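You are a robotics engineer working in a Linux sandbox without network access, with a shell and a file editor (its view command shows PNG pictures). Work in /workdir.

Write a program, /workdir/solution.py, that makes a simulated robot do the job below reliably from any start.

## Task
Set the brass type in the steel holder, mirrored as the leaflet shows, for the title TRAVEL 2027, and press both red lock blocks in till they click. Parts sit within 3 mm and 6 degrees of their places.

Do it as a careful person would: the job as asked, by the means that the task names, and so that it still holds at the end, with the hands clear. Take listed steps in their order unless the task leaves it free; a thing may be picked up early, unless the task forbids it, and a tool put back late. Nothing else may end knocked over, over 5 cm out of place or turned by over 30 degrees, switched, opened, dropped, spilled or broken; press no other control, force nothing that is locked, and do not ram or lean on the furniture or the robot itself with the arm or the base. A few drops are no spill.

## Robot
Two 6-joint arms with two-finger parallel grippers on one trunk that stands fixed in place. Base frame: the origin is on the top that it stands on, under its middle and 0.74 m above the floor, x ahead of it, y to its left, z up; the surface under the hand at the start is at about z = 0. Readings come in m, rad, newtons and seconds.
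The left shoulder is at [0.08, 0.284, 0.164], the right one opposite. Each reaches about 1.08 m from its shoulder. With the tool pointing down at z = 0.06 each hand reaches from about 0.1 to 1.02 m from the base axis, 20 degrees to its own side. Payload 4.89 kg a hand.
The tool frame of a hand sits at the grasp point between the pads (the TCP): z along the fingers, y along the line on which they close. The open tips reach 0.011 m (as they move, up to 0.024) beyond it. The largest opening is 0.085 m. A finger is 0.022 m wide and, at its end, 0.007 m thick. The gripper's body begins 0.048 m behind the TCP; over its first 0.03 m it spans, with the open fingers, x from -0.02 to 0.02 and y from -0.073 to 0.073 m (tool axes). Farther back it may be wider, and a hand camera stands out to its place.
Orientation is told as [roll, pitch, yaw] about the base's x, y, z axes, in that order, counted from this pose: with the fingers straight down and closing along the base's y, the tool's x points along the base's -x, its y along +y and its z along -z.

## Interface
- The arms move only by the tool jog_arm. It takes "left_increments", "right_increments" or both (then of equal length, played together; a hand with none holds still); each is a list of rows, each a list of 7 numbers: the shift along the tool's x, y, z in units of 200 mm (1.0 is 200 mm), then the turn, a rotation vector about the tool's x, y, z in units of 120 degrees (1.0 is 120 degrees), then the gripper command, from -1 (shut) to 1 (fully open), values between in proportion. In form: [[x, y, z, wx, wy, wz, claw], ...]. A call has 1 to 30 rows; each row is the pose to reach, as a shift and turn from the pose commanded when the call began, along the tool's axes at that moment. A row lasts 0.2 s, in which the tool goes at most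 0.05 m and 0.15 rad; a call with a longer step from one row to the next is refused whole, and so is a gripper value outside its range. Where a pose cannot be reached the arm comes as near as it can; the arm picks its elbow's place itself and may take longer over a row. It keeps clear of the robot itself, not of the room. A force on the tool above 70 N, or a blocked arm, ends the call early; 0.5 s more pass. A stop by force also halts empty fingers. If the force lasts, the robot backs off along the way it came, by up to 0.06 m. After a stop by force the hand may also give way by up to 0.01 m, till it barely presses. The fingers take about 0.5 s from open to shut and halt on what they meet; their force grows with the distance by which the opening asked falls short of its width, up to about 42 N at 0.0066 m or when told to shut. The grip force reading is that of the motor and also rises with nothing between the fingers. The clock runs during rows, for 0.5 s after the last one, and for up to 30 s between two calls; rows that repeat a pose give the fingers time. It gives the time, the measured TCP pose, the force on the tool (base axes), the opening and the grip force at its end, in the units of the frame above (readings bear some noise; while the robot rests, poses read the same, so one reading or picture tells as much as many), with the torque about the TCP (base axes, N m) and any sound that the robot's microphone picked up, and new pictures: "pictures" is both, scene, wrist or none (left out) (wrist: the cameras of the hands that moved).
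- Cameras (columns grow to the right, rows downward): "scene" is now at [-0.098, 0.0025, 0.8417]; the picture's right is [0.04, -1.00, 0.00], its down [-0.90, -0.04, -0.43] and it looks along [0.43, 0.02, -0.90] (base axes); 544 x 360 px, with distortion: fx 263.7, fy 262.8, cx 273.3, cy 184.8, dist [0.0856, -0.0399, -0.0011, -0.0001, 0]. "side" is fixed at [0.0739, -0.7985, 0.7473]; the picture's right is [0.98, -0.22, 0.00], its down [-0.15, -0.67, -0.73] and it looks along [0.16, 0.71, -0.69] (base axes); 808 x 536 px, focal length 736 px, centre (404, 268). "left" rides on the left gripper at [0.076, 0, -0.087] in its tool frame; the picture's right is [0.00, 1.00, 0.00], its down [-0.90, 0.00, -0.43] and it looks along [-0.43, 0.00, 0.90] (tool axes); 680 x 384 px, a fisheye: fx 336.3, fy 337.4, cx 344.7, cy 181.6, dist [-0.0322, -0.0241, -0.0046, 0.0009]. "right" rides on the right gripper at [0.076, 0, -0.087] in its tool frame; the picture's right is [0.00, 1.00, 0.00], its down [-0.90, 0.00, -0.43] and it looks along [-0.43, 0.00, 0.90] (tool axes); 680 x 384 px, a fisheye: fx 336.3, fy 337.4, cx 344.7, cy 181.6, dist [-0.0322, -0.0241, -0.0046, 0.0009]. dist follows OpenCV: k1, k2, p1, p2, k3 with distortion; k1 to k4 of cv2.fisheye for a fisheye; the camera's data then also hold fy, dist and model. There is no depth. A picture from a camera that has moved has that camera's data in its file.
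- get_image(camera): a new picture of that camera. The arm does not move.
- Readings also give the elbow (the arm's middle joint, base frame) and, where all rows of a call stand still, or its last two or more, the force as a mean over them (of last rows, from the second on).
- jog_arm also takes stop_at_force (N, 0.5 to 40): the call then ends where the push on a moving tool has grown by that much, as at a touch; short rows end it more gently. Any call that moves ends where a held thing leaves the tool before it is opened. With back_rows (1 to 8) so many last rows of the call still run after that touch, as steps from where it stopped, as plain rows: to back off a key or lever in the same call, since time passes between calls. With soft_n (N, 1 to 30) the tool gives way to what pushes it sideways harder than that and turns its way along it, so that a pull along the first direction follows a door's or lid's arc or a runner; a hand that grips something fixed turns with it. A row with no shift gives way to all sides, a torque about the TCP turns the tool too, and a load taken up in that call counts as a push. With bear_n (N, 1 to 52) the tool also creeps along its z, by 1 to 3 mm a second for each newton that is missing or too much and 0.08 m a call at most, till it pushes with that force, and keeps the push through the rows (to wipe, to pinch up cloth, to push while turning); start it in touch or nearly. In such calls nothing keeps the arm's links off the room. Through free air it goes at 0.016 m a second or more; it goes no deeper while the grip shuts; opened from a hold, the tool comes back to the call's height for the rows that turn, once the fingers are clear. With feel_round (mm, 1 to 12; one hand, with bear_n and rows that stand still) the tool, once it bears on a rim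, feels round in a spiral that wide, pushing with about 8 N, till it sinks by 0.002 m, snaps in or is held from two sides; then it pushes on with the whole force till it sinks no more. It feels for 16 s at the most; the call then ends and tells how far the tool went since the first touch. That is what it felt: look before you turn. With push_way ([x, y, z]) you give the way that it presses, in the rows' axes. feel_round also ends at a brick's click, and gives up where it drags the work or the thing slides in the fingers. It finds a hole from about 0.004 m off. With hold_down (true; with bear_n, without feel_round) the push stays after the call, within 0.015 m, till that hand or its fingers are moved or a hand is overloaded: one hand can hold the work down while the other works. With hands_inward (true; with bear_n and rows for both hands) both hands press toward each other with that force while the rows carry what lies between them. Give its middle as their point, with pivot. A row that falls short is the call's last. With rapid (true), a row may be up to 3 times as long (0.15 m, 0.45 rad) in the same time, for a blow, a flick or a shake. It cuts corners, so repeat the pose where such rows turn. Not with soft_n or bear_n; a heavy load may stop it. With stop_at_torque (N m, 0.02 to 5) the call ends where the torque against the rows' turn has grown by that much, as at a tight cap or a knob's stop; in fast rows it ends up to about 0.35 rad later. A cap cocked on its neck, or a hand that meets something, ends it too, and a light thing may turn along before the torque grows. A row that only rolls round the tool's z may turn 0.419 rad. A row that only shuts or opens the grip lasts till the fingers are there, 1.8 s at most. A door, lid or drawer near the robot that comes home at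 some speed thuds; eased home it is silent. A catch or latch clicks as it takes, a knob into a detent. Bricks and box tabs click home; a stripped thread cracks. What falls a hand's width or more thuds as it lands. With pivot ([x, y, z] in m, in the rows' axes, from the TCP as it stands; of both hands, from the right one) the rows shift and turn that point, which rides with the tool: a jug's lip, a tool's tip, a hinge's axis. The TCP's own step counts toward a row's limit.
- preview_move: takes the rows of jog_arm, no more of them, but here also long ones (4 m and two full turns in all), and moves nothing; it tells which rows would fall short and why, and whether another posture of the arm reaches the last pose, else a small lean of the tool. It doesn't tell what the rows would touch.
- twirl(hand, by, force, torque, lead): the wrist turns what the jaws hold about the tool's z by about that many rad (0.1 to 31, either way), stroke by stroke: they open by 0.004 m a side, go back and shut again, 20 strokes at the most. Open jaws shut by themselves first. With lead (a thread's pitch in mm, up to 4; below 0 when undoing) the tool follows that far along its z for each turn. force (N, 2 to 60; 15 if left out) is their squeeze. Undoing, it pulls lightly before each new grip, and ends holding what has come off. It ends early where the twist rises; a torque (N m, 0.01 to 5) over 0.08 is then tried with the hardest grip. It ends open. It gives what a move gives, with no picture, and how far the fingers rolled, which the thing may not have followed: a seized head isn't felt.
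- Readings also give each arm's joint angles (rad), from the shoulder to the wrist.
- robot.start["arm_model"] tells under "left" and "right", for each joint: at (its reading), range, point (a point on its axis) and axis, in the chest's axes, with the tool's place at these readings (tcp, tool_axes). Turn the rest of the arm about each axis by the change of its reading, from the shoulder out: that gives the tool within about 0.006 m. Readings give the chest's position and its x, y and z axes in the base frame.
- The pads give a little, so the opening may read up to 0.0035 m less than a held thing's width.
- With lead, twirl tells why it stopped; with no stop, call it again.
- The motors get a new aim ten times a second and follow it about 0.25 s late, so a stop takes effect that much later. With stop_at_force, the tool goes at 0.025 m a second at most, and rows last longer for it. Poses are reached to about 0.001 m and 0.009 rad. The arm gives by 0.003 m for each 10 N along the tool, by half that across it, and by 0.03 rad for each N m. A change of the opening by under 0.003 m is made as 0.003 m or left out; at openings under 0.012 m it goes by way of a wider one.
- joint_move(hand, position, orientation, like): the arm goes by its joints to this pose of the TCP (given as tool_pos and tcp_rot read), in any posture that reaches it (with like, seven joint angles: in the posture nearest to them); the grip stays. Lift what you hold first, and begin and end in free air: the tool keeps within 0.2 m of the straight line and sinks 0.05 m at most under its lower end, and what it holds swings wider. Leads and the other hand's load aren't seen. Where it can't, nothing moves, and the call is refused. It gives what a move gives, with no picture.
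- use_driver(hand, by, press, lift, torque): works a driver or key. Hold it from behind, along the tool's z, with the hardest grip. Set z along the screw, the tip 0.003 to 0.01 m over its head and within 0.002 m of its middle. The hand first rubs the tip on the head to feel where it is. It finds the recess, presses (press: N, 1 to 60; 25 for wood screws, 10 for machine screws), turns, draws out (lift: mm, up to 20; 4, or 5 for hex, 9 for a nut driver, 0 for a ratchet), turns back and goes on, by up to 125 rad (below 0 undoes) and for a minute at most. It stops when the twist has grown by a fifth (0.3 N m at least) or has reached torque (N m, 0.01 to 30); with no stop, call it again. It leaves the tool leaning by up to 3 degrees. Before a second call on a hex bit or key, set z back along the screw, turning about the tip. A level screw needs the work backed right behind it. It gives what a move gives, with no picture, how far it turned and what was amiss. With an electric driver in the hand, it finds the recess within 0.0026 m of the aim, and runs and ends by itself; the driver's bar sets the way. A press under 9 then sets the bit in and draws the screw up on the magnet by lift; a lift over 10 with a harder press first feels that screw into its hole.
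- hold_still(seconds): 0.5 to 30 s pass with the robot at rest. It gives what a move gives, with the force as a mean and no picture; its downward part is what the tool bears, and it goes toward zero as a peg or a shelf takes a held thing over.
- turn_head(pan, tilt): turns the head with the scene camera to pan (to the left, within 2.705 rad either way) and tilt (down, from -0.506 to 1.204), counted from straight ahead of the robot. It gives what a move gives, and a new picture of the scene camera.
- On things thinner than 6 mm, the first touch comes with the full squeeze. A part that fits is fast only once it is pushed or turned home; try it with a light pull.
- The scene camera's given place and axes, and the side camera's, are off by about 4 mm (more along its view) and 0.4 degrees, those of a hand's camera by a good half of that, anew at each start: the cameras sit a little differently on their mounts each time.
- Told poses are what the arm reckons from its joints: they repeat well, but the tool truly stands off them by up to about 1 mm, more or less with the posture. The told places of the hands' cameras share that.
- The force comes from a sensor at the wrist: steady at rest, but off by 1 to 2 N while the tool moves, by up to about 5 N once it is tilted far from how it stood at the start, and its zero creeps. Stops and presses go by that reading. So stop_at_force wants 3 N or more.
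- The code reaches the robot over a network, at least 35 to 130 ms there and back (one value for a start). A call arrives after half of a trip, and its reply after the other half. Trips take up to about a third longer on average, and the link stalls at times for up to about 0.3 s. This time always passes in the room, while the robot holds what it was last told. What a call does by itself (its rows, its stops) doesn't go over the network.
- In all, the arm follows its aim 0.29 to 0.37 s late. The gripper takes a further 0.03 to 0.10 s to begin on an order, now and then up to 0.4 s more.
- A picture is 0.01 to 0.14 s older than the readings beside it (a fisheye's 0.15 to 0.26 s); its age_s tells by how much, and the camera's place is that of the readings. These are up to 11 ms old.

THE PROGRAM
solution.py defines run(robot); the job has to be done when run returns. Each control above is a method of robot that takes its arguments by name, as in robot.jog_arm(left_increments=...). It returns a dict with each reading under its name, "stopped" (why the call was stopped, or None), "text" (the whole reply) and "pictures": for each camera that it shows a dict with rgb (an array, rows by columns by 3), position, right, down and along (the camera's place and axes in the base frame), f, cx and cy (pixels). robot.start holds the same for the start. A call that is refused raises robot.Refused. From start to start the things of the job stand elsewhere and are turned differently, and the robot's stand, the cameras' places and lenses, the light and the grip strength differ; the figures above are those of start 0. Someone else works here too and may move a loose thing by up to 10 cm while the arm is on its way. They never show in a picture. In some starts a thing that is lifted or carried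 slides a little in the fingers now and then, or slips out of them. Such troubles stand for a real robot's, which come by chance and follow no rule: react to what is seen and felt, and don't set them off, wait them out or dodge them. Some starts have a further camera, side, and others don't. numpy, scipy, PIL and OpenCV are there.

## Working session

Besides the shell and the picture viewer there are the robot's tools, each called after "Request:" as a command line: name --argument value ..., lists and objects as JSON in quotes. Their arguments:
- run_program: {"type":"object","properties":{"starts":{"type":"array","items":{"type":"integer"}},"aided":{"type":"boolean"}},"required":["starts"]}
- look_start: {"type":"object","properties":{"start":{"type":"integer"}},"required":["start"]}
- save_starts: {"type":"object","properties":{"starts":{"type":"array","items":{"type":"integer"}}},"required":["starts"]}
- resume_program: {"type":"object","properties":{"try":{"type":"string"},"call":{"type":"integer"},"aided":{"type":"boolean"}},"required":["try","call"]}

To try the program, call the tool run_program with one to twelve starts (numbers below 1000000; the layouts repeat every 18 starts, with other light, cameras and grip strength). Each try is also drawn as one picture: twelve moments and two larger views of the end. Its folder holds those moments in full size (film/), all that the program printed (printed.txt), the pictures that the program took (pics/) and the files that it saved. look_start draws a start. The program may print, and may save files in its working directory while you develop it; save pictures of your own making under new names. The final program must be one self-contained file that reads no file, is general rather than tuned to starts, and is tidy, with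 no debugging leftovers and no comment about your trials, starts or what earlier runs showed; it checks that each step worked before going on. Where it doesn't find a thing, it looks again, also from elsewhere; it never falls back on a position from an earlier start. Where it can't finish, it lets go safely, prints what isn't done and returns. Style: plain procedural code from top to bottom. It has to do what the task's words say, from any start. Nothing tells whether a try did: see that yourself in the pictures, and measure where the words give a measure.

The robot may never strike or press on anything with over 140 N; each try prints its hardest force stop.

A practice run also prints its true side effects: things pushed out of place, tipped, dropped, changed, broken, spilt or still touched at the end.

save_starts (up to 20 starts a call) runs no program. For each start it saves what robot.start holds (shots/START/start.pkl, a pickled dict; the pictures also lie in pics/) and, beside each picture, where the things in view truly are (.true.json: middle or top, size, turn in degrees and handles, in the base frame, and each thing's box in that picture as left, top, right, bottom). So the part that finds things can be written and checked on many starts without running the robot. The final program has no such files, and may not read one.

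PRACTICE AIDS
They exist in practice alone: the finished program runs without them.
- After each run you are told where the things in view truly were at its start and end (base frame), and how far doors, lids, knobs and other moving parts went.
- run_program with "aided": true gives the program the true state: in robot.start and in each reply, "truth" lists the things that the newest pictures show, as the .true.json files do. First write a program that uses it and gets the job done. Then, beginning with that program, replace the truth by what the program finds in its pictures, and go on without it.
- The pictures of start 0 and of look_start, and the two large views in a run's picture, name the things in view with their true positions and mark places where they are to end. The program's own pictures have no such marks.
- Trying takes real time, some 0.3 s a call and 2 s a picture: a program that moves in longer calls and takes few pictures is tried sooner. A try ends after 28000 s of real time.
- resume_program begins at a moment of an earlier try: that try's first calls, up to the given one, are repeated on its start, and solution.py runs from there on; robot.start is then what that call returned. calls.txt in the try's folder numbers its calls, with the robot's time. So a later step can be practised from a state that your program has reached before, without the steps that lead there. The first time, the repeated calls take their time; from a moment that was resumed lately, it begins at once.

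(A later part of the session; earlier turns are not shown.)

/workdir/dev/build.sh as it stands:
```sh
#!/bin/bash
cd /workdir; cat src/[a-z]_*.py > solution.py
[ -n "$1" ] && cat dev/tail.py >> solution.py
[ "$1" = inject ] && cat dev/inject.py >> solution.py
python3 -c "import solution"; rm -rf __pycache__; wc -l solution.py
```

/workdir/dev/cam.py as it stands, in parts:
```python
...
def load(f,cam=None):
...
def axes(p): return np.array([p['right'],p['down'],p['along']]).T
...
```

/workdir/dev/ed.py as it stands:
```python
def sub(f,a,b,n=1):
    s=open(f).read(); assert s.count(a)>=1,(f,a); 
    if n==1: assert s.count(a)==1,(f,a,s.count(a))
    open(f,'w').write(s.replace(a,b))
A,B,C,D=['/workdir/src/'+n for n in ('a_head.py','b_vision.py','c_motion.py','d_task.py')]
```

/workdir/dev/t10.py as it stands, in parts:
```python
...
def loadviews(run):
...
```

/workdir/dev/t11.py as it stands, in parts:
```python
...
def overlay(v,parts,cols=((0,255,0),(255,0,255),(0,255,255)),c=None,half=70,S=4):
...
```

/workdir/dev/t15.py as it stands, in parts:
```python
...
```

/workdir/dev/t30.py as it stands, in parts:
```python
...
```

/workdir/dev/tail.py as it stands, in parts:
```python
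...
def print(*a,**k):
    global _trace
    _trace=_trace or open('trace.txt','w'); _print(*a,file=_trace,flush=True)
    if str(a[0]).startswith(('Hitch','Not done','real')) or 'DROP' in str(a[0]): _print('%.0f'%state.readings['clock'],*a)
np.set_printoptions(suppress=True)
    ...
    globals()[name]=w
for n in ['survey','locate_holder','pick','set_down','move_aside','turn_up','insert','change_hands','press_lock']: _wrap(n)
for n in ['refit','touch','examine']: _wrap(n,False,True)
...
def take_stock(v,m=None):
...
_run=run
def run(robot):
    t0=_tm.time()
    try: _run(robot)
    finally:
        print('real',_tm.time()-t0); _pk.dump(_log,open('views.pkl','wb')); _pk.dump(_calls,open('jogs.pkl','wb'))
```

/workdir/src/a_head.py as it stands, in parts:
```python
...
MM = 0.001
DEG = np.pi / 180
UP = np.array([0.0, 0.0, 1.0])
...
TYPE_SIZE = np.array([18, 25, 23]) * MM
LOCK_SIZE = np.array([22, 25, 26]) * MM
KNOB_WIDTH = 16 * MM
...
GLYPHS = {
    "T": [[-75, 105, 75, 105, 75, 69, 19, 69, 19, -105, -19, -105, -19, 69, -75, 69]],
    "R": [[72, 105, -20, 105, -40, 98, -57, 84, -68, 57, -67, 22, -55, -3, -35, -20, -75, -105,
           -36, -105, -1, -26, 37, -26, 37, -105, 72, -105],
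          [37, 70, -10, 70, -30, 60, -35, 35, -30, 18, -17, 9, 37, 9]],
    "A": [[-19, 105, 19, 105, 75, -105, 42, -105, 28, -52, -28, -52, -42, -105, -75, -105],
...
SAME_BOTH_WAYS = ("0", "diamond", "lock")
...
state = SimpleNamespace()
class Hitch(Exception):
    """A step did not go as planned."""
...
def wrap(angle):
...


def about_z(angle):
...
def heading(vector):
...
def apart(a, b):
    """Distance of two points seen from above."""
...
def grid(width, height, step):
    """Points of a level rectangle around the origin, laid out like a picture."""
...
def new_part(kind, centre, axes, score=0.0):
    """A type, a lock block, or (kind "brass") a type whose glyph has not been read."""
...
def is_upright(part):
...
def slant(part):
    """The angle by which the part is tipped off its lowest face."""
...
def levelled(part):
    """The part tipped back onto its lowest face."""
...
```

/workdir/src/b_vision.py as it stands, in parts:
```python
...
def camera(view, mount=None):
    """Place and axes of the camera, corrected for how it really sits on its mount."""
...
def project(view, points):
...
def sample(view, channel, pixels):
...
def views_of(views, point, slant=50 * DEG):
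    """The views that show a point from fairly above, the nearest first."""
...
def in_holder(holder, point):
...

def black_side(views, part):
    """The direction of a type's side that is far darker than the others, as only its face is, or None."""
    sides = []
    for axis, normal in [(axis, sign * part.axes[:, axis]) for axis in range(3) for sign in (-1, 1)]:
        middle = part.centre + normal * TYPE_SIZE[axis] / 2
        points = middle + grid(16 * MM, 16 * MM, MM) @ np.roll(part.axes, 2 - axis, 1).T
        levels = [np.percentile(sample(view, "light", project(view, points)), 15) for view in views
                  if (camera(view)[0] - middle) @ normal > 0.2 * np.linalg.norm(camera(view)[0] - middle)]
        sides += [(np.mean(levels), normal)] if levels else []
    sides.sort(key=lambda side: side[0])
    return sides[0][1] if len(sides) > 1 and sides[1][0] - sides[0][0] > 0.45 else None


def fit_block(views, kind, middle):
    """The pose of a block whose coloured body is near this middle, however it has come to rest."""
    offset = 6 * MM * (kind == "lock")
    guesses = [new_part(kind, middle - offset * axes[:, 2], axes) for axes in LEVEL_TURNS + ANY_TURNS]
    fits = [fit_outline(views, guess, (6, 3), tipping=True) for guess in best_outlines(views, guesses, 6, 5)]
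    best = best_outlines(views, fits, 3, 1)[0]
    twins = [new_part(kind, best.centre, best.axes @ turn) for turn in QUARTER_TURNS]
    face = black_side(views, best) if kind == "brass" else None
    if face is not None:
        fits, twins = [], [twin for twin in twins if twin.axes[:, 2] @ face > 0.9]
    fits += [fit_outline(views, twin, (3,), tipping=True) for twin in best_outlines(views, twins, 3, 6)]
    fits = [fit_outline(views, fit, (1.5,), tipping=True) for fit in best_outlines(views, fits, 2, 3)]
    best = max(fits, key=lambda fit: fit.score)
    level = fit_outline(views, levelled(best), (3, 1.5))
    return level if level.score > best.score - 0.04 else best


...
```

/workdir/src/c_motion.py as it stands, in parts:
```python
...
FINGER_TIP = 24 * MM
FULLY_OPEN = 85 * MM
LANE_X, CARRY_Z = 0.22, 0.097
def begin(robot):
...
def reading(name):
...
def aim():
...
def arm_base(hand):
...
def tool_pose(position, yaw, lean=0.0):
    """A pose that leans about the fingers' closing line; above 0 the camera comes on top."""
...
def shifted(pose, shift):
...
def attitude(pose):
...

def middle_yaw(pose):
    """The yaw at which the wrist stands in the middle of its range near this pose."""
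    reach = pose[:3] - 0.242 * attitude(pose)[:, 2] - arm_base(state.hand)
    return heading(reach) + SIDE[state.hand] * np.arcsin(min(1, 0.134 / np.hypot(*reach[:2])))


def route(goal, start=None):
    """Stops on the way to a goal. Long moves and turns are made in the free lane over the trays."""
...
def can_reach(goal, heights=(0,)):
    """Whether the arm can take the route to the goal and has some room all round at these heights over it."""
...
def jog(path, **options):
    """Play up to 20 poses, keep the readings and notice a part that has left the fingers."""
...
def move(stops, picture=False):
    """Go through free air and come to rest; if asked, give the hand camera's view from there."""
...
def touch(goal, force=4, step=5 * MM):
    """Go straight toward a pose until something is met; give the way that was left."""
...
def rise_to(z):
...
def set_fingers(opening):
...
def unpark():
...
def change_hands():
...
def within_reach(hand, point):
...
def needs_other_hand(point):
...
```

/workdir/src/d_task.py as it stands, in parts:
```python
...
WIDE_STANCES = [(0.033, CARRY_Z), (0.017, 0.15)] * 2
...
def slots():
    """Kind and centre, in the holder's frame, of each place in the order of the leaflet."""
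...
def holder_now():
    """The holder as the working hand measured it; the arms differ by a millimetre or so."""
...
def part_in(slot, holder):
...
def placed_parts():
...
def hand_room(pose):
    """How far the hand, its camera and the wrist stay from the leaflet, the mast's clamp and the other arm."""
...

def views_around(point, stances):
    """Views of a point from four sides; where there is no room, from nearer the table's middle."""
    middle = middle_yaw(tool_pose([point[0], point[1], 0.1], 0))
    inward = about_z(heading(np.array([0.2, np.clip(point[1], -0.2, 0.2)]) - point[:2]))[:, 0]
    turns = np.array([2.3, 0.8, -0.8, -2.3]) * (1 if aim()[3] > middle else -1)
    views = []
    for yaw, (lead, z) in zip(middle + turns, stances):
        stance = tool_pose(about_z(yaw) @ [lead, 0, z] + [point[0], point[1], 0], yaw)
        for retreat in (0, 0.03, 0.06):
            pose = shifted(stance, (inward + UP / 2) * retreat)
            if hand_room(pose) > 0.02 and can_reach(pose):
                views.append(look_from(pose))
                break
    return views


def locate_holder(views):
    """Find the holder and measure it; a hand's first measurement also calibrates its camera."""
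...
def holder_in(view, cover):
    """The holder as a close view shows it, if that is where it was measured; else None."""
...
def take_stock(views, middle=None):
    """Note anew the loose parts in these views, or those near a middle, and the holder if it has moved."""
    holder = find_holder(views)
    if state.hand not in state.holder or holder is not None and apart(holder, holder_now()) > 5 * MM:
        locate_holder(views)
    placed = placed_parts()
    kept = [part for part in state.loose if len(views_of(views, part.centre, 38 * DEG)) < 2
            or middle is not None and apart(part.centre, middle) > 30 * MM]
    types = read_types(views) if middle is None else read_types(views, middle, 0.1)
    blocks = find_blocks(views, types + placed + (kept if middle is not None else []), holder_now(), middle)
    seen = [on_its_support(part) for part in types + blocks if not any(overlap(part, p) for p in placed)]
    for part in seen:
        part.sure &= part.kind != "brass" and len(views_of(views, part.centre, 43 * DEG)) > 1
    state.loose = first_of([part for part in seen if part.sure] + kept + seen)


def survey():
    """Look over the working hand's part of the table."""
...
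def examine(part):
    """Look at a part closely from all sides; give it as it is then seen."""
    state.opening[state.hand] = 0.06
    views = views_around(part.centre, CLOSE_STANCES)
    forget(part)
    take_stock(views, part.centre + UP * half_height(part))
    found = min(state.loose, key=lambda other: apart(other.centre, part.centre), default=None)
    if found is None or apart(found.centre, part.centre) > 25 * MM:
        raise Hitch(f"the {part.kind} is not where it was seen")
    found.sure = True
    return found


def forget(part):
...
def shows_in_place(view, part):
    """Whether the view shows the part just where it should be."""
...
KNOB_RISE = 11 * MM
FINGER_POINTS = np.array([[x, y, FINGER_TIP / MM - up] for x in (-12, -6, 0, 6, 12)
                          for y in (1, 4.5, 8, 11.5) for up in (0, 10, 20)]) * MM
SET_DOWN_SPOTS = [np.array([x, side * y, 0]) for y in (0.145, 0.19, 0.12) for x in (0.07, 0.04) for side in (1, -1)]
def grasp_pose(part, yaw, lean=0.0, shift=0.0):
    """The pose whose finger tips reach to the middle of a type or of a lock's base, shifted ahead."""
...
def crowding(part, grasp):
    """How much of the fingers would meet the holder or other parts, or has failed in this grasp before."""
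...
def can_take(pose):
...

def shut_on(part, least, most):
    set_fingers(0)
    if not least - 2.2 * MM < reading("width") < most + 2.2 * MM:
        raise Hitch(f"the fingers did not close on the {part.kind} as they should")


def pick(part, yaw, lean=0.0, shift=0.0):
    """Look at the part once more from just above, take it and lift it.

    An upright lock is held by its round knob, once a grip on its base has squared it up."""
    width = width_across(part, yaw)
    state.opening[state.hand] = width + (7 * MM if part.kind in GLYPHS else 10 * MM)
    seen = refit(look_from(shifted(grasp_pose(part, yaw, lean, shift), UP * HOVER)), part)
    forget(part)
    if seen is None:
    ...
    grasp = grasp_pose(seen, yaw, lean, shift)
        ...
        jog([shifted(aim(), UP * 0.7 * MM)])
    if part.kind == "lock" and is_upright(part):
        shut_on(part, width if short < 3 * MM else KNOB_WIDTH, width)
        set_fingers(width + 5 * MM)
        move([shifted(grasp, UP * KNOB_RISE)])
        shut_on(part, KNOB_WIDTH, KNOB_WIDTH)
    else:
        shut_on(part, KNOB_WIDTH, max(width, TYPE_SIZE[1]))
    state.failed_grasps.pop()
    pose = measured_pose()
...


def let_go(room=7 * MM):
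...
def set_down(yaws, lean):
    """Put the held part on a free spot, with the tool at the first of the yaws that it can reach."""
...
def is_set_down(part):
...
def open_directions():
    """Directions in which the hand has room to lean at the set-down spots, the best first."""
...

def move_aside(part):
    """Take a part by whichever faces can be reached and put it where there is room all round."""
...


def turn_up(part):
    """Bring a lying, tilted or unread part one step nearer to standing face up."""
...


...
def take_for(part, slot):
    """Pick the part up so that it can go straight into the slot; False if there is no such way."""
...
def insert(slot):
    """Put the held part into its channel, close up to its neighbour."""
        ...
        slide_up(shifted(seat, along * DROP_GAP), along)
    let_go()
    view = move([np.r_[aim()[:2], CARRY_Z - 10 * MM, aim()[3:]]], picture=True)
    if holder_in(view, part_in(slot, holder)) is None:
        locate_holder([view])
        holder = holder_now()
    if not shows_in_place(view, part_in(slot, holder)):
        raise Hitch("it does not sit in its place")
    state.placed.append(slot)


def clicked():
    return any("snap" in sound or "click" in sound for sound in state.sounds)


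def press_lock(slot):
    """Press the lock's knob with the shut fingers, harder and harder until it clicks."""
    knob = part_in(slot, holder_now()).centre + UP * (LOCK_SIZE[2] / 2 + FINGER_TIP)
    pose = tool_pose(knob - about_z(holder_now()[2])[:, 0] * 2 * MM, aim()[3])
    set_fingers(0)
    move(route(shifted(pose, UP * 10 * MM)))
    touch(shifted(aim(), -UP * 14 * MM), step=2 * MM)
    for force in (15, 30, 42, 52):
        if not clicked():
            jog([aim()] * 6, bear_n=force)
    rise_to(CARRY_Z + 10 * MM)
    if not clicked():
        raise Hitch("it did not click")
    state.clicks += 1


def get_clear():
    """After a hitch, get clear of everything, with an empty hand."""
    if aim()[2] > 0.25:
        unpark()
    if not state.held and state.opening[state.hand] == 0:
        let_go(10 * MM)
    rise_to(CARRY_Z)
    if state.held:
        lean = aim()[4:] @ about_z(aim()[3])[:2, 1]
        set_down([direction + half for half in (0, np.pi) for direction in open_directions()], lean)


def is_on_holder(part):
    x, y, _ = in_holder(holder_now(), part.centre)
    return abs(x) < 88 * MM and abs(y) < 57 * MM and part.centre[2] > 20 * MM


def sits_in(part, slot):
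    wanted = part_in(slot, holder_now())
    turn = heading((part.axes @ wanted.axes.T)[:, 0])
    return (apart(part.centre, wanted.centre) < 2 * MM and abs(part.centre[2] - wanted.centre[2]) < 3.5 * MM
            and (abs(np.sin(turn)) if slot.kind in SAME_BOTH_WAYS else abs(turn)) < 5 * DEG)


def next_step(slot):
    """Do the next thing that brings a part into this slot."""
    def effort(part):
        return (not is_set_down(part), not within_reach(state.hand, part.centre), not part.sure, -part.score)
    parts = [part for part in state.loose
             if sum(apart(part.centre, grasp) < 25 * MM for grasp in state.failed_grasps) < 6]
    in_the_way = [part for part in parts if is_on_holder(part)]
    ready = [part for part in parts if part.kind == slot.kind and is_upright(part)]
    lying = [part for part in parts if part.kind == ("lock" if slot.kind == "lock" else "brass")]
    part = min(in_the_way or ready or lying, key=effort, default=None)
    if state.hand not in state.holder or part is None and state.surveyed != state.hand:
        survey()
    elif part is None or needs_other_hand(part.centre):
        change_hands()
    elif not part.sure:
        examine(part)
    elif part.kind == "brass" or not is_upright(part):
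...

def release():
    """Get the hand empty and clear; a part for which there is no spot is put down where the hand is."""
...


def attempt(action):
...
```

```bash
cd /workdir/dev && cat > t34.py <<'E'
from t30 import *
def lv(views,part,q,w):
    out=[]
    for axis, normal in [(axis, sign * part.axes[:, axis]) for axis in range(3) for sign in (-1, 1)]:
        middle = part.centre + normal * (TYPE_SIZE[axis] / 2-(w if axis==2 else 0))
        points = middle + grid(16 * MM, 16 * MM, MM) @ np.roll(part.axes, 2 - axis, 1).T
        out.append([round(float(np.percentile(sample(view, "light", project(view, points)), q)),1) for view in views
                  if (camera(view)[0] - middle) @ normal > 0.2 * np.linalg.norm(camera(view)[0] - middle)])
    return out
for run,t,c,y in [('015_start9',166.2,[69.2,-143.4,9],-24.2),('015_start9',219.7,[69.2,-143.4,9],-24.2),('015_start9',270.2,[69.2,-143.4,9],-24.2),('015_start1',133.3,[70.8,145.1,9],-24.5),('015_start11',176.1,[70.8,145.1,9],-4.5),('015_start13',139.2,[70.8,145.1,9],-24.5)]:
    V=[mk(e) for e in [e for e in loadviews(run) if t-24<e['clock']<t+.1][-4:]]
    f=fit_block(V,'brass',np.array(c)*MM); print(run,y,np.degrees(heading(f.axes[:,2])).round(1))
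    print('  ',lv(V,f,15,0)); print('  ',lv(V,f,10,.0015))
E
python3 t34.py
```

```text
015_start9 -24.2 -24.2
   [[], [5.4, 5.7, 6.5, 6.1], [5.8], [5.8], [5.9, 5.9], [5.1, 4.7]]
   [[], [5.4, 5.7, 6.4, 6.1], [5.8], [5.7], [5.5, 5.9], [4.5, 4.4]]
015_start9 -24.2 155.7
   [[6.1, 6.5, 5.8, 5.4], [], [5.8], [5.8], [5.3, 5.3], [5.5, 5.4]]
   [[6.1, 6.5, 5.8, 5.4], [], [5.8], [5.8], [5.4, 5.4], [5.3, 5.1]]
015_start9 -24.2 -24.9
   [[], [6.1, 6.5, 5.7, 5.6], [6.0], [5.9], [5.9, 6.0], [4.6, 5.1]]
   [[], [6.1, 6.5, 5.7, 5.6], [6.0], [5.8], [5.9, 5.8], [4.3, 4.7]]
015_start1 -24.5 -24.4
   [[5.6, 5.7, 6.3, 5.9], [], [5.5], [5.1], [5.6, 5.6], [4.4, 4.6]]
   [[5.6, 5.6, 6.3, 5.9], [], [5.5], [5.0], [5.6, 5.6], [4.1, 3.7]]
015_start11 -4.5 -4.7
   [[], [5.9, 6.6, 5.8, 5.6], [5.6], [5.6], [5.6, 5.8], [4.5, 5.2]]
   [[], [5.9, 6.6, 5.8, 5.6], [5.6], [5.5], [5.6, 5.7], [4.2, 5.0]]
015_start13 -24.5 -25.2
   [[5.6, 5.7, 6.4, 6.1], [], [5.5], [5.4], [5.6, 5.6], [4.3, 4.6]]
   [[5.6, 5.7, 6.4, 6.1], [], [5.5], [5.3], [5.6, 5.6], [4.2, 3.9]]
```

```bash
cd /workdir/dev && cat > t33.py <<'E'
from t30 import *
ims=[]
for run,t,c,y in [('015_start9',219.7,[69.2,-143.4,9],-24.2)]:
    V=[mk(e) for e in [e for e in loadviews(run) if t-24<e['clock']<t+.1][-4:]]
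    p=fit_block(V,'brass',np.array(c)*MM)
    for v in V:
        ims.append(overlay(v,[p],half=40,S=4))
cv2.imwrite('/tmp/a.png',np.hstack(ims)[...,::-1])
E
python3 t33.py
```

```text
(no output)
```

View /tmp/a.png

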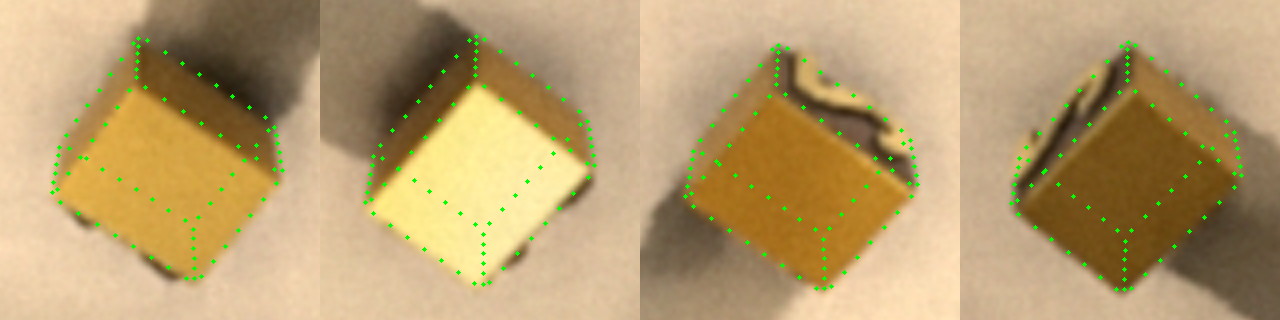

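```bash
cd /workdir/dev && cat > t34.py <<'E'
from t30 import *
def lv(views,part,q,s):
    out=[]
    for axis, normal in [(axis, sign * part.axes[:, axis]) for axis in range(3) for sign in (-1, 1)]:
        middle = part.centre + normal * (TYPE_SIZE[axis] / 2)
        points = middle + grid(s * MM, s * MM, MM) @ np.roll(part.axes, 2 - axis, 1).T
        l=[np.ptp(np.percentile(sample(view, "light", project(view, points)), [q,100-q])) for view in views
                  if (camera(view)[0] - middle) @ normal > 0.2 * np.linalg.norm(camera(view)[0] - middle)]
        out.append('%.2f'%np.mean(l) if l else '  - ')
    return ' '.join(out)
def cases():
    for run,t,c,y in [('015_start9',166.2,[69.2,-143.4,9],-24.2),('015_start9',219.7,[69.2,-143.4,9],-24.2),('015_start9',270.2,[69.2,-143.4,9],-24.2),('015_start1',133.3,[70.8,145.1,9],-24.5),('015_start11',176.1,[70.8,145.1,9],-4.5),('015_start13',139.2,[70.8,145.1,9],-24.5)]:
        yield run,90,[mk(e) for e in [e for e in loadviews(run) if t-24<e['clock']<t+.1][-4:]],np.array(c)*MM
    for s in [20,21,22,25,26,28,32,34]:
        marks,H=pickle.load(open(f'../runs/014_start{s}/marks.pkl','rb')); L=loadviews(f'014_start{s}')
        for m in marks:
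            if m[0]=='near' and m[1]['name'] in NAMES and m[1]['tilt'] and 'lock' not in m[1]['name']:
                yield f'{s} {NAMES[m[1]["name"]]}',m[1]['tilt'],[mk(L[i]) for i in range(m[2],m[3])],np.array(m[1]['centre'])
if __name__=='__main__':
  for n,tilt,V,c in cases():
    f=fit_block(V,'brass',c); g=new_part('brass',f.centre-f.axes[:,2]*.0015,f.axes@np.diag([1,-1,-1]))
    print('%12s'%n,'%3d'%tilt,'|',lv(V,f,15,14),'|',lv(V,g,15,14),'|',lv(V,f,20,12))
E
python3 t34.py
```

```text
  015_start9  90 |   -  0.05 0.04 0.09 0.04 0.72 |   -  0.05 0.07 0.05 1.09 0.14 |   -  0.03 0.04 0.05 0.03 0.56
  015_start9  90 | 0.05   -  0.04 0.05 0.14 0.73 | 0.05   -  0.05 0.04 0.79 0.49 | 0.04   -  0.03 0.04 0.08 0.62
  015_start9  90 |   -  0.05 0.05 0.05 0.04 0.71 |   -  0.05 0.04 0.05 1.00 0.19 |   -  0.03 0.04 0.03 0.02 0.59
  015_start1  90 | 0.05   -  0.10 0.33 0.06 0.65 | 0.04   -  0.31 0.09 1.35 0.10 | 0.03   -  0.08 0.25 0.04 0.48
 015_start11  90 |   -  0.07 0.06 0.11 0.10 0.76 |   -  0.06 0.10 0.05 0.87 0.14 |   -  0.05 0.04 0.06 0.06 0.75
 015_start13  90 | 0.04   -  0.08 0.23 0.07 0.82 | 0.04   -  0.21 0.07 1.37 0.16 | 0.03   -  0.07 0.18 0.05 0.47
        20 E  90 | 0.11 0.27 0.06   -  0.14 1.27 | 0.12 0.28   -  0.06 1.15 0.12 | 0.09 0.20 0.04   -  0.12 1.14
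  20 diamond 127 |   -  0.10 0.29 0.16 0.16   -  |   -  0.10 0.14 0.43   -  0.34 |   -  0.08 0.19 0.10 0.10   - 
        20 V  90 | 0.07   -  0.10 0.09 0.11 0.68 | 0.06   -  0.08 0.10 1.43 0.13 | 0.05   -  0.07 0.06 0.08 0.40
        21 A  90 | 0.06   -  0.16 0.07 0.08 0.36 | 0.06   -  0.08 0.14 1.22 0.24 | 0.05   -  0.10 0.05 0.06 0.26
        21 L 112 | 0.05   -  0.22 0.29 0.04   -  | 0.05   -  0.29 0.20   -  0.04 | 0.04   -  0.17 0.21 0.03   - 
        22 2  90 |   -  0.05 0.11 0.16 0.06 1.13 |   -  0.05 0.15 0.11 1.18 0.10 |   -  0.03 0.07 0.11 0.04 0.89
  22 diamond  90 |   -  0.06 0.14 0.86 0.12 1.31 |   -  0.05 0.83 0.13 1.34 0.59 |   -  0.04 0.10 0.81 0.07 1.20
        22 L  90 |   -  0.05 0.17 0.13 0.08 1.41 |   -  0.05 0.12 0.17 1.89 0.07 |   -  0.04 0.12 0.09 0.05 0.76
        25 E  90 |   -  0.05 0.11 0.09 0.09 1.11 |   -  0.05 0.08 0.11 0.88 0.15 |   -  0.03 0.08 0.06 0.07 1.09
  25 diamond 102 | 0.12 0.09 0.04   -  0.06   -  | 0.11 0.08   -  0.04 1.61 0.11 | 0.08 0.07 0.03   -  0.04   - 
        26 T  90 |   -  0.04 0.05 0.08 0.08 1.03 |   -  0.04 0.06 0.05 1.05 0.06 |   -  0.03 0.04 0.05 0.04 0.73
        26 E  90 |   -  0.05 0.11 0.10 0.14 0.79 |   -  0.06 0.10 0.11 0.76 0.13 |   -  0.04 0.06 0.07 0.10 0.69
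  26 diamond 124 |   -  0.04 0.05 0.08 0.05   -  |   -  0.04 0.08 0.04   -  0.17 |   -  0.03 0.04 0.06 0.04   - 
        26 7 143 | 0.09   -  0.07   -  0.07 1.15 | 0.08   -    -  0.06 0.53 0.09 | 0.07   -  0.05   -  0.06 0.83
        28 2  90 | 0.08 0.12   -  0.06 0.08 1.45 | 0.09 0.12 0.06   -  1.44 0.11 | 0.07 0.09   -  0.04 0.05 1.24
        28 0  90 | 0.06   -  0.15 0.10 0.92 2.14 | 0.05   -  0.09 0.14 2.05 0.55 | 0.04   -  0.12 0.08 0.69 2.09
  28 diamond  90 | 0.08   -  0.13 0.10 0.15 0.71 | 0.08   -  0.10 0.13 1.23 0.23 | 0.06   -  0.10 0.07 0.12 0.36
  28 diamond 161 | 0.12 0.14 0.04   -  0.12   -  | 0.11 0.13   -  0.04   -  0.12 | 0.08 0.10 0.03   -  0.08   - 
        28 7  90 | 0.09 0.10   -  0.07 0.07 1.60 | 0.08 0.11 0.07   -  1.42 0.08 | 0.05 0.07   -  0.06 0.06 1.55
        32 0  85 | 0.05   -    -  0.06 0.25 1.01 | 0.05   -  0.06   -  1.07 0.86 | 0.04   -    -  0.03 0.17 0.95
        32 V 159 | 0.09 0.35 0.03   -  0.03   -  | 0.09 0.35   -  0.03   -  0.03 | 0.07 0.25 0.02   -  0.02   - 
        32 7  38 | 0.08 0.05 0.12   -    -  1.43 | 0.07 0.06   -  0.11 1.41   -  | 0.05 0.04 0.09   -    -  1.38
        34 0  90 | 0.15 0.10 0.06   -  0.47 1.28 | 0.14 0.11   -  0.06 1.34 1.42 | 0.11 0.07 0.04   -  0.34 1.25
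        34 R  63 | 0.09   -    -  0.12   -  1.36 | 0.10   -  0.12   -  1.33   -  | 0.07   -    -  0.09   -  1.20
  34 diamond  90 |   -  0.14 0.18 0.13 0.11 0.07 |   -  0.17 0.13 0.17 0.06 0.18 |   -  0.08 0.12 0.10 0.06 0.04
        34 7  73 |   -  0.24 0.27 0.20   -  1.27 |   -  0.29 0.22 0.27 1.45   -  |   -  0.17 0.18 0.13   -  1.13
```

```bash
cd /workdir/dev && python3 - <<'E'
from ed import *
s=open(B).read()
a=s.index('def black_side'); b=s.index('def fit_block')
s=s[:a]+'''def patterned_side(views, part):
    """The direction of the one side of a type that is not plain, which is its face; or None."""
    sides = [(0, None)]
    for axis, normal in [(axis, sign * part.axes[:, axis]) for axis in range(3) for sign in (-1, 1)]:
        middle = part.centre + normal * TYPE_SIZE[axis] / 2
        points = middle + grid(14 * MM, 14 * MM, MM) @ np.roll(part.axes, 2 - axis, 1).T
        spreads = [np.ptp(np.percentile(sample(view, "light", project(view, points)), [15, 85]))
                   for view in views if np.cos(78 * DEG) * np.linalg.norm(camera(view)[0] - middle)
                   < (camera(view)[0] - middle) @ normal]
        sides.append((np.mean(spreads or [0]), normal))
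    (second, _), (first, normal) = sorted(sides, key=lambda side: side[0])[-2:]
    return normal if first > max(0.5, 1.5 * second) else None


'''+s[b:]
s=s.replace('black_side','patterned_side').replace("    sides = [(0, None)]\n","    sides = []\n")
open(B,'w').write(s)

# ---- grasp planner, hand-over and the lock
sub(D,'''        part.sure &= part.kind != "brass" and len''','''        part.sure &= part.kind in GLYPHS and len''')
sub(D,"for retreat in (0, 0.03, 0.06):","for retreat in (0, 0.03, 0.06, 0.09):")
sub(D,"for up in (0, 10, 20)]) * MM","for up in (0, 10, 20, 30)]) * MM")
sub(D,'''    An upright lock is held by its round knob, once a grip on its base has squared it up."""''',
'''    From straight above a lock is held by its round knob, once a grip on its base has squared it up."""''')
sub(D,'''    if part.kind == "lock" and is_upright(part):
        shut_on(part, width if short < 3 * MM else KNOB_WIDTH, width)
        set_fingers(width + 5 * MM)
        move([shifted(grasp, UP * KNOB_RISE)])
        shut_on(part, KNOB_WIDTH, KNOB_WIDTH)
    else:
        shut_on(part, KNOB_WIDTH, max(width, TYPE_SIZE[1]))
''','''    shut_on(part, max(width, TYPE_SIZE[1]))
    if part.kind == "lock" and is_upright(part) and not lean:
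        set_fingers(width + 5 * MM)
        move([shifted(grasp, UP * KNOB_RISE)])
        shut_on(part, KNOB_WIDTH)
''')
sub(D,'''def shut_on(part, least, most):
    set_fingers(0)
    if not least - 2.2 * MM < reading("width") < most + 2.2 * MM:''','''def shut_on(part, width):
    set_fingers(0)
    if not KNOB_WIDTH - 2.2 * MM < reading("width") < width + 2.2 * MM:''')
s=open(D).read()
a=s.index('def move_aside'); b=s.index('def turn_up')
s=s[:a]+'''def setbacks(part):
    """How often the part could not be taken where it is."""
    return sum(apart(part.centre, place) < 25 * MM for place in state.failed_grasps + state.hand_overs)


def hand_over(part):
    """Leave the part to the other hand."""
    part.offered = True
    state.hand_overs.append(part.centre)
    change_hands()


def move_aside(part):
    """Take a part in the best way that can be reached and put it where there is room all round.

    Close by its own base an arm has to lean outward. Poor grasps are tried only after setbacks."""
    def drawbacks(yaw, lean, shift):
        skew = np.arccos(min(1, abs(about_z(yaw)[:, 1] @ part.axes).max()))
        pose = grasp_pose(part, yaw, lean, shift)
        return (4 * crowding(part, pose) + 25 * skew + 10 * abs(lean) + 0.6 * abs(shift) / MM
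                + 0.5 * max(0, 0.02 - hand_room(pose)) / MM)
    level_axis = part.axes[:, abs(part.axes[2]).argmin()]
    grasps = [min((drawbacks(yaw, lean, shift), yaw, lean, shift) for shift in np.arange(-8, 9, 4) * MM)
              for yaw in heading(level_axis) + np.arange(0, 360, 10) * DEG
              for lean in np.array([0, 12, -12, 24, -24, 36, 44, 52]) * DEG
              if within_reach(state.hand, wrist_of(grasp_pose(part, yaw, lean)))]
    for cost, yaw, lean, shift in sorted(grasps):
        if cost < 16 * 1.7 ** setbacks(part) and can_take(grasp_pose(part, yaw, lean, shift)):
            pick(part, yaw, lean, shift)
            axes = levelled(part).axes
            front = axes[:, 2] if abs(axes[2, 2]) < 0.5 else axes[:, 0]
            turns = [direction + half for half in (0, np.pi) for direction in open_directions()]
            return set_down([yaw + turn - heading(front) for turn in turns] + turns, lean)
    hand_over(part)


'''+s[b:]
open(D,'w').write(s)
sub(C,'''def middle_yaw(pose):
    """The yaw at which the wrist stands in the middle of its range near this pose."""
    reach = pose[:3] - 0.242 * attitude(pose)[:, 2] - arm_base(state.hand)
''','''def wrist_of(pose):
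    return pose[:3] - 0.242 * attitude(pose)[:, 2]


def middle_yaw(pose):
    """The yaw at which the wrist stands in the middle of its range near this pose."""
    reach = wrist_of(pose) - arm_base(state.hand)
''')

s=open(D).read()
a=s.index('    let_go()\n    view = move('); b=s.index('def get_clear')
s=s[:a]+'''    let_go()
    if slot.kind == "lock":
        return press_lock(slot)
    check_seat(slot, holder)


def check_seat(slot, holder):
    """Rise, and count the slot as filled if the picture shows the part in its place."""
    view = move([np.r_[aim()[:2], CARRY_Z - 10 * MM, aim()[3:]]], picture=True)
    if holder_in(view, part_in(slot, holder)) is None:
        locate_holder([view])
        holder = holder_now()
    if not shows_in_place(view, part_in(slot, holder)):
        raise Hitch("it does not sit in its place")
    state.placed.append(slot)


def clicked():
    return any("snap" in sound or "click" in sound for sound in state.sounds)


def press_lock(slot):
    """Press the lock's knob with the shut fingers, harder and harder until it clicks."""
    knob = part_in(slot, holder_now()).centre + UP * (LOCK_SIZE[2] / 2 + FINGER_TIP)
    poses = [tool_pose(knob - about_z(holder_now()[2])[:, 0] * 2 * MM, holder_now()[2] + half) for half in (0, np.pi)]
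    home = min(poses, key=lambda pose: abs(wrap(pose[3] - aim()[3])) + 10 * (hand_room(pose) < 0.01))
    rise_to(home[2] + 14 * MM)
    set_fingers(0)
    move(route(shifted(home, UP * 14 * MM)))
    touch(shifted(aim(), -UP * 18 * MM), step=2 * MM)
    if not -2 * MM < aim()[2] - home[2] < 8 * MM:
        raise Hitch("it does not sit in the channel")
    for force in (15, 30, 42, 52):
        if not clicked():
            jog([aim()] * 6, bear_n=force)
    if not clicked():
        raise Hitch("it did not click")
    state.placed.append(slot)


'''+s[b:]
open(D,'w').write(s)
E
grep -n "def sits_in" -A75 ../src/d_task.py | head -5; cd ..; grep -h "press_lock" -A5 runs/015_start{1,2,3,4,11}/trace.txt | cut -c1-120 | grep -v "press_lock\|fit_holder" | head -70
```

```text
483:def sits_in(part, slot):
484-    wanted = part_in(slot, holder_now())
485-    turn = heading((part.axes @ wanted.axes.T)[:, 0])
486-    return (apart(part.centre, wanted.centre) < 2 * MM and abs(part.centre[2] - wanted.centre[2]) < 3.5 * MM
487-            and (abs(np.sin(turn)) if slot.kind in SAME_BOTH_WAYS else abs(turn)) < 5 * DEG)
 572.7 l   touch([186.4 -35.4  64.1]) -> 0.0049
 574.7     jog {'bear_n': 15} [186.7 -35.8  68.8] w 0.0 None []
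 576.6     jog {'bear_n': 30} [186.5 -35.7  67.8] w 0.0 None ['heard: snap']
 580.4 l pick(diamond[ 221.9 -325.5   19.5] y-90.0 up[0. 0. 1.] s0.99, -1.5708, 0, -0.0030)
 583.7 l   refit(view, diamond[ 221.9 -325.5   19.5] y-90.0 up[0. 0. 1.] s0.99) -> diamond[ 221.6 -325.9   19.5] y-90.3 
--
1043.4 r   touch([142.5 -42.6  63.9]) -> 0.0054
1045.3     jog {'bear_n': 15} [142.9 -42.2  69.1] w 0.0 None []
1047.2     jog {'bear_n': 30} [143.2 -42.   68.9] w 0.0 None []
1049.2     jog {'bear_n': 42} [143.2 -42.4  67.8] w 0.0 None ['heard: snap']
real 1244.488876581192
--
 379.0 l   touch([202.4  82.4  63.8]) -> 0.0055
 381.0     jog {'bear_n': 15} [203.3  81.8  69.1] w 0.0 None []
 382.9     jog {'bear_n': 30} [203.4  81.4  68.9] w 0.0 None []
 384.9     jog {'bear_n': 42} [203.   81.7  67.9] w 0.0 None ['heard: snap']
 388.8 l pick(diamond[220.9 161.4  19.5] y-90.1 up[0. 0. 1.] s0.99, -1.5722, 0, -0.0030)
--
 806.6 r   touch([158.8  74.7  64.5]) -> 0.0042
 808.5     jog {'bear_n': 15} [159.5  75.5  68.3] w 0.0 None []
 810.5     jog {'bear_n': 30} [159.3  75.5  67.3] w 0.0 None ['heard: snap']
real 926.565203666687
--
 515.3 l   touch([127.6   6.9  63.8]) -> 0.0057
 517.1     jog {'bear_n': 15} [127.9   6.4  69.3] w 0.0 None []
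 518.9     jog {'bear_n': 30} [128.2   6.5  68.9] w 0.0 None []
 520.7     jog {'bear_n': 42} [128.1   6.9  68.1] w 0.0 None ['heard: snap']
 524.2 l pick(diamond[ 221.  -225.9   19.5] y-89.6 up[0. 0. 1.] s0.98, -1.5640, 0, -0.0030)
--
 729.9 r   touch([123.9 -36.2  64.2]) -> 0.0046
 731.7     jog {'bear_n': 15} [124.2 -35.5  68.4] w 0.0 None []
 733.5     jog {'bear_n': 30} [124.1 -35.8  67.6] w 0.0 None ['heard: snap']
real 878.6485140323639
--
 439.5 l   touch([173.4  77.7  63.3]) -> 0.0058
 441.4     jog {'bear_n': 15} [173.8  76.7  68.8] w 0.0 None []
 443.4     jog {'bear_n': 30} [173.8  77.3  67.7] w 0.0 None ['heard: snap']
 447.1 l pick(diamond[221.  161.6  19.5] y-89.8 up[0. 0. 1.] s0.99, -1.5670, 0, -0.0030)
 449.1 l   refit(view, diamond[221.  161.6  19.5] y-89.8 up[0. 0. 1.] s0.99) -> diamond[220.9 161.5  19.5] y-90.5 up[0. 
--
 769.9 r   touch([129.   71.8  63.8]) -> 0.0055
 771.8     jog {'bear_n': 15} [129.3  72.4  69.1] w 0.0 None []
 773.7     jog {'bear_n': 30} [129.   72.2  68.1] w 0.0 None ['heard: snap']
real 907.5440399646759
--
 602.1 l   touch([188.5  80.7  63.8]) -> 0.0050
 604.1     jog {'bear_n': 15} [189.3  80.2  68.5] w 0.0 None []
 606.1     jog {'bear_n': 30} [189.1  80.6  67.6] w 0.0 None ['heard: snap']
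 610.2 l pick(diamond[ 220.8 -225.3   19.5] y-89.6 up[0. 0. 1.] s0.99, -1.5637, 0, -0.0030)
 614.0 l   refit(view, diamond[ 220.8 -225.3   19.5] y-89.6 up[0. 0. 1.] s0.99) -> diamond[ 221.3 -227.8   19.5] y-89.1 
--
 952.3 r   touch([145.7  80.1  64. ]) -> 0.0053
 954.4     jog {'bear_n': 15} [146.   80.3  69.1] w 0.0 None []
 956.4     jog {'bear_n': 30} [145.7  80.2  68.1] w 0.0 None ['heard: snap']
real 1109.000206708908
```

```bash
cd /workdir && python3 - <<'E'
import sys; sys.path.insert(0,'dev')
from ed import *
s=open(D).read()
a=s.index('def get_clear'); b=s.index('def release')
s=s[:a]+'''def get_clear():
    """Get clear of everything, with an empty hand; an arm that is hemmed in rises on a slant."""
    if aim()[2] > 0.25:
        unpark()
    if not state.held and state.opening[state.hand] == 0:
        let_go(10 * MM)
    if aim()[2] < CARRY_Z - 2 * MM:
        top = shifted(aim(), UP * (CARRY_Z - aim()[2]))
        move([top if can_reach(top) else shifted(top, inward(top) * 15 * MM)])
    if state.held:
        lean = aim()[4:] @ about_z(aim()[3])[:2, 1]
        set_down([direction + half for half in (0, np.pi) for direction in open_directions()], lean)


def is_on_holder(part):
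    x, y, _ = in_holder(holder_now(), part.centre)
    return abs(x) < 88 * MM and abs(y) < 57 * MM and part.centre[2] > 20 * MM


def sits_in(part, slot):
    """Whether a part is in this slot already. A lock stands a little proud until it is pressed."""
    wanted = part_in(slot, holder_now())
    if part.kind != slot.kind or apart(part.centre, wanted.centre) > 2.5 * MM:
        return False
    if slot.kind == "lock":
        return part.centre[2] < wanted.centre[2] + 6.5 * MM and part.axes[2, 2] > 0.96 and setbacks(part) < 2
    turn = heading((part.axes @ wanted.axes.T)[:, 0])
    return (part.centre[2] < wanted.centre[2] + 3.5 * MM
            and (abs(np.sin(turn)) if slot.kind in SAME_BOTH_WAYS else abs(turn)) < 5 * DEG)


def next_step(slot):
    """Do the next thing that brings a part into this slot."""
    def effort(part):
        return (not is_set_down(part), not within_reach(state.hand, part.centre), not part.sure, -part.score)
    parts = [part for part in state.loose if setbacks(part) < 7]
    in_the_way = [part for part in parts if is_on_holder(part)]
    ready = [part for part in parts if part.kind == slot.kind and is_upright(part)]
    lying = [part for part in parts if part.kind == ("lock" if slot.kind == "lock" else "brass")]
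    part = min(in_the_way or ready or lying, key=effort, default=None)
    if state.hand not in state.holder or part is None and state.surveyed != state.hand:
        survey()
    elif part is None or needs_other_hand(part.centre) and not part.offered:
        change_hands()
    elif not part.sure:
        examine(part)
    elif sits_in(part, slot):
        forget(part)
        finish(slot, holder_now())
    elif part.kind == "brass" or not is_upright(part):
        turn_up(part)
    elif part.kind == slot.kind and take_for(part, slot):
        insert(slot)
    elif is_set_down(part) and not part.offered:
        hand_over(part)
    else:
        move_aside(part)


def fill(slot):
    """Take steps until the slot is filled; after a hitch, look round the place where it happened."""
    count, hitches, scene = len(state.placed), 0, None
    state.surveys, state.failed_grasps, state.setbacks = 0, [], []
    for _ in range(80):
        if len(state.placed) > count or hitches > 12 or state.surveys > 10:
            break
        try:
            get_clear()
            if scene is not None:
                state.opening[state.hand] = FULLY_OPEN
                take_stock(views_around(scene, WIDE_STANCES))
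            scene = None
            next_step(slot)
        except Hitch as hitch:
            print(f"Hitch with the {slot.kind}: {hitch}.")
            hitches += 1
            scene = aim()[:3] if aim()[2] < 0.25 and scene is None else None
            state.surveyed = None
    return len(state.placed) > count


def proof_read():
    """Look over the holder once more, and tell of any part that does not show in its place."""
    state.opening[state.hand] = FULLY_OPEN
    views = views_around(holder_now(), WIDE_STANCES)
    for part in placed_parts():
        if not any(shows_in_place(view, part) for view in views_of(views, part.centre)):
            print(f"Not sure: the {part.kind} does not show in its place.")


'''+s[b:]
a=s.index('def run(robot)')
s=s[:a]+'''def run(robot):
    begin(robot)
    state.hand = "left"
    attempt(park)
    state.hand = "right"
    attempt(unpark)
    for slot in slots():
        if not fill(slot):
            break
    attempt(release)
    if state.placed:
        attempt(proof_read)
    attempt(park)
    for slot in slots()[len(state.placed):]:
        print(f"Not done: the {slot.kind} is not set.")
'''
open(D,'w').write(s)
sub(D,'''    let_go()
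    if slot.kind == "lock":
        return press_lock(slot)
    check_seat(slot, holder)


def check_seat(slot, holder):
    """Rise, and count the slot as filled if the picture shows the part in its place."""
    view = move([np.r_[aim()[:2], CARRY_Z - 10 * MM, aim()[3:]]], picture=True)
    if holder_in(view, part_in(slot, holder)) is None:
        locate_holder([view])
        holder = holder_now()
    if not shows_in_place(view, part_in(slot, holder)):
        raise Hitch("it does not sit in its place")
    state.placed.append(slot)
''','''    let_go()
    if slot.kind == "lock":
        press_lock(slot)
    else:
        check_seat(slot, holder)
    state.placed.append(slot)


def check_seat(slot, holder):
    """Rise from a type that was let go, and see that it stands in its place."""
    view = move([np.r_[aim()[:2], CARRY_Z - 10 * MM, aim()[3:]]], picture=True)
    if holder_in(view, part_in(slot, holder)) is None:
        locate_holder([view])
        holder = holder_now()
    if not shows_in_place(view, part_in(slot, holder)):
        raise Hitch("it does not sit in its place")
''')
sub(D,'''        raise Hitch("it did not click")
    state.placed.append(slot)
''','''        raise Hitch("it did not click")
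''')
sub(D,'''        forget(part)
        finish(slot, holder_now())
''','''        if slot.kind == "lock":
            press_lock(slot)
        forget(part)
        state.placed.append(slot)
''')
sub(D,'''    rise_to(home[2] + 14 * MM)
''','''    state.setbacks.append(knob)
    rise_to(home[2] + 14 * MM)
''')
sub(D,"state.hand_overs","state.setbacks",0); sub(C,"hand_overs","setbacks")
sub(D,'''    inward = about_z(heading(np.array([0.2, np.clip(point[1], -0.2, 0.2)]) - point[:2]))[:, 0]
''','')
sub(D,"(inward + UP / 2) * retreat","(inward(point) + UP / 2) * retreat")
sub(D,'''def views_around(''','''def inward(point):
    """The level direction from a point toward the open middle of the table."""
    return about_z(heading(np.array([0.2, np.clip(point[1], -0.2, 0.2)]) - point[:2]))[:, 0]


def views_around(''')
E
sed -i "s/'press_lock'\]/'press_lock','hand_over']/; s/('Hitch','Not done','real')/('Hitch','Not ','real')/" dev/tail.py; dev/build.sh dev
cut -c1-170 runs/015_start11/trace.txt | grep -B12 -A12 "in the way in the" ; cut -c1-170 runs/015_start3/trace.txt | grep -A9 "insert(slot:T"
```

```text
1489 solution.py
         fit_holder 1 H[166.9  24.7] -89.82 n25 sh0.62 d [-0.1  0.3  2.6] 
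 632.6 l   refit(view, diamond[144.9 -32.7  29.5] y-89.7 up[0. 0. 1.] s0.00) -> diamond[145.1 -32.8  29.5] y-90.0 up[0. 0. 1.] s0.99
 634.0 l pick(2[ 255.7 -137.5   11.5] y4.0 up[0. 0. 1.] s0.96, 0.0696, 0, -0.0030)
 639.0 l   refit(view, 2[ 255.7 -137.5   11.5] y4.0 up[0. 0. 1.] s0.96) -> 2[ 255.8 -137.7   11.5] y4.5 up[0. 0. 1.] s0.99
 642.6 l   touch([ 252.8 -138.    37. ]) -> 0.0000
 645.5 l insert(slot:2)
 650.0 l   refit(view, 2[144.7 -11.1  72.2] y-89.7 up[-0. -0.  1.] s0.00) -> 2[144.9 -11.5  72.2] y-89.5 up[-0. -0.  1.] s0.97
         fit_holder 1 H[167.1  24.4] -89.80 n27 sh0.68 d [0. 0. 3.] 
 653.3 l   touch([145.3  -6.6  53. ]) -> 0.0114
 671.7     jog {'bear_n': 8, 'feel_round': 3} [145.   -0.4  54.6] w 0.0252 None []
 673.9 l   touch([145.  -13.2  55.4], 4, 0.0015) -> 0.0119
 675.4 l   touch([145.  -13.2  55.4], 9, 0.0015) -> 0.0103
Hitch with the 2: something is in the way in the channel.
 678.5 l set_down([0.4363, 0.0873, 0.7854, -0.3491, 3.5779, 3.2289, 3.9270, 2.7925], -0.0120)
 688.4 l   touch([  66.5 -146.6   28.6]) -> 0.0079
 709.7   stock 4 views 0 views gone []
 709.7 l pick(2[  69.4 -146.8   11.5] y24.7 up[0. 0. 1.] s0.96, 0.4316, 0, -0.0030)
 729.0 l   refit(view, 2[  69.4 -146.8   11.5] y24.7 up[0. 0. 1.] s0.96) -> 2[  69.6 -145.2   11.5] y25.8 up[0. 0. 1.] s0.95
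 732.7 l   touch([  66.8 -146.5   37. ]) -> 0.0000
 735.6 l insert(slot:2)
 742.0 l   refit(view, 2[145.6 -10.4  72.2] y-90.1 up[ 0. -0.  1.] s0.00) -> 2[145.9 -10.6  72.2] y-90.1 up[ 0. -0.  1.] s0.97
         fit_holder 1 H[166.9  24.4] -89.86 n34 sh0.81 d [-0.1 -0.   1.9] 
 745.8 l   touch([144.7  -7.1  53.4]) -> 0.0017
 748.8 l   touch([144.7 -13.1  55.9], 4, 0.0015) -> 0.0019
         fit_holder 1 H[166.6  24.4] -89.88 n22 sh0.55 d [-0.4 -0.   1.6] 
 166.7 r insert(slot:T)
 169.7 r   refit(view, T[236.4  -1.2  70.9] y-4.5 up[-0. -0.  1.] s0.00) -> T[236.8  -1.   70.9] y-4.5 up[-0. -0.  1.] s0.96
         fit_holder 1 H[181.4 -19.5] -4.68 n47 sh0.85 d [-0.  -0.4  0.5] 
 172.7 r   touch([233.3  -1.4  53.3]) -> 0.0102
 178.3     jog {'bear_n': 8, 'feel_round': 3} [233.   -2.3  54.8] w 0.0252 stopped in row 1 (right hand): it sank and bears again, or is held from two sides; the commande
 180.9 r   touch([238.5  -2.8  55.6], 4, 0.0015) -> 0.0012
         fit_holder 1 H[181.3 -19.3] -4.70 n39 sh0.85 d [-0.1 -0.2  0.2] 
 183.5 r   refit(view, T[240.   -2.2  29.5] y-4.7 up[0. 0. 1.] s0.00) -> T[240.6  -2.2  29.5] y-4.8 up[0. 0. 1.] s0.98
 184.8 r survey()
 198.8   stock 7 views 0 views gone []
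```

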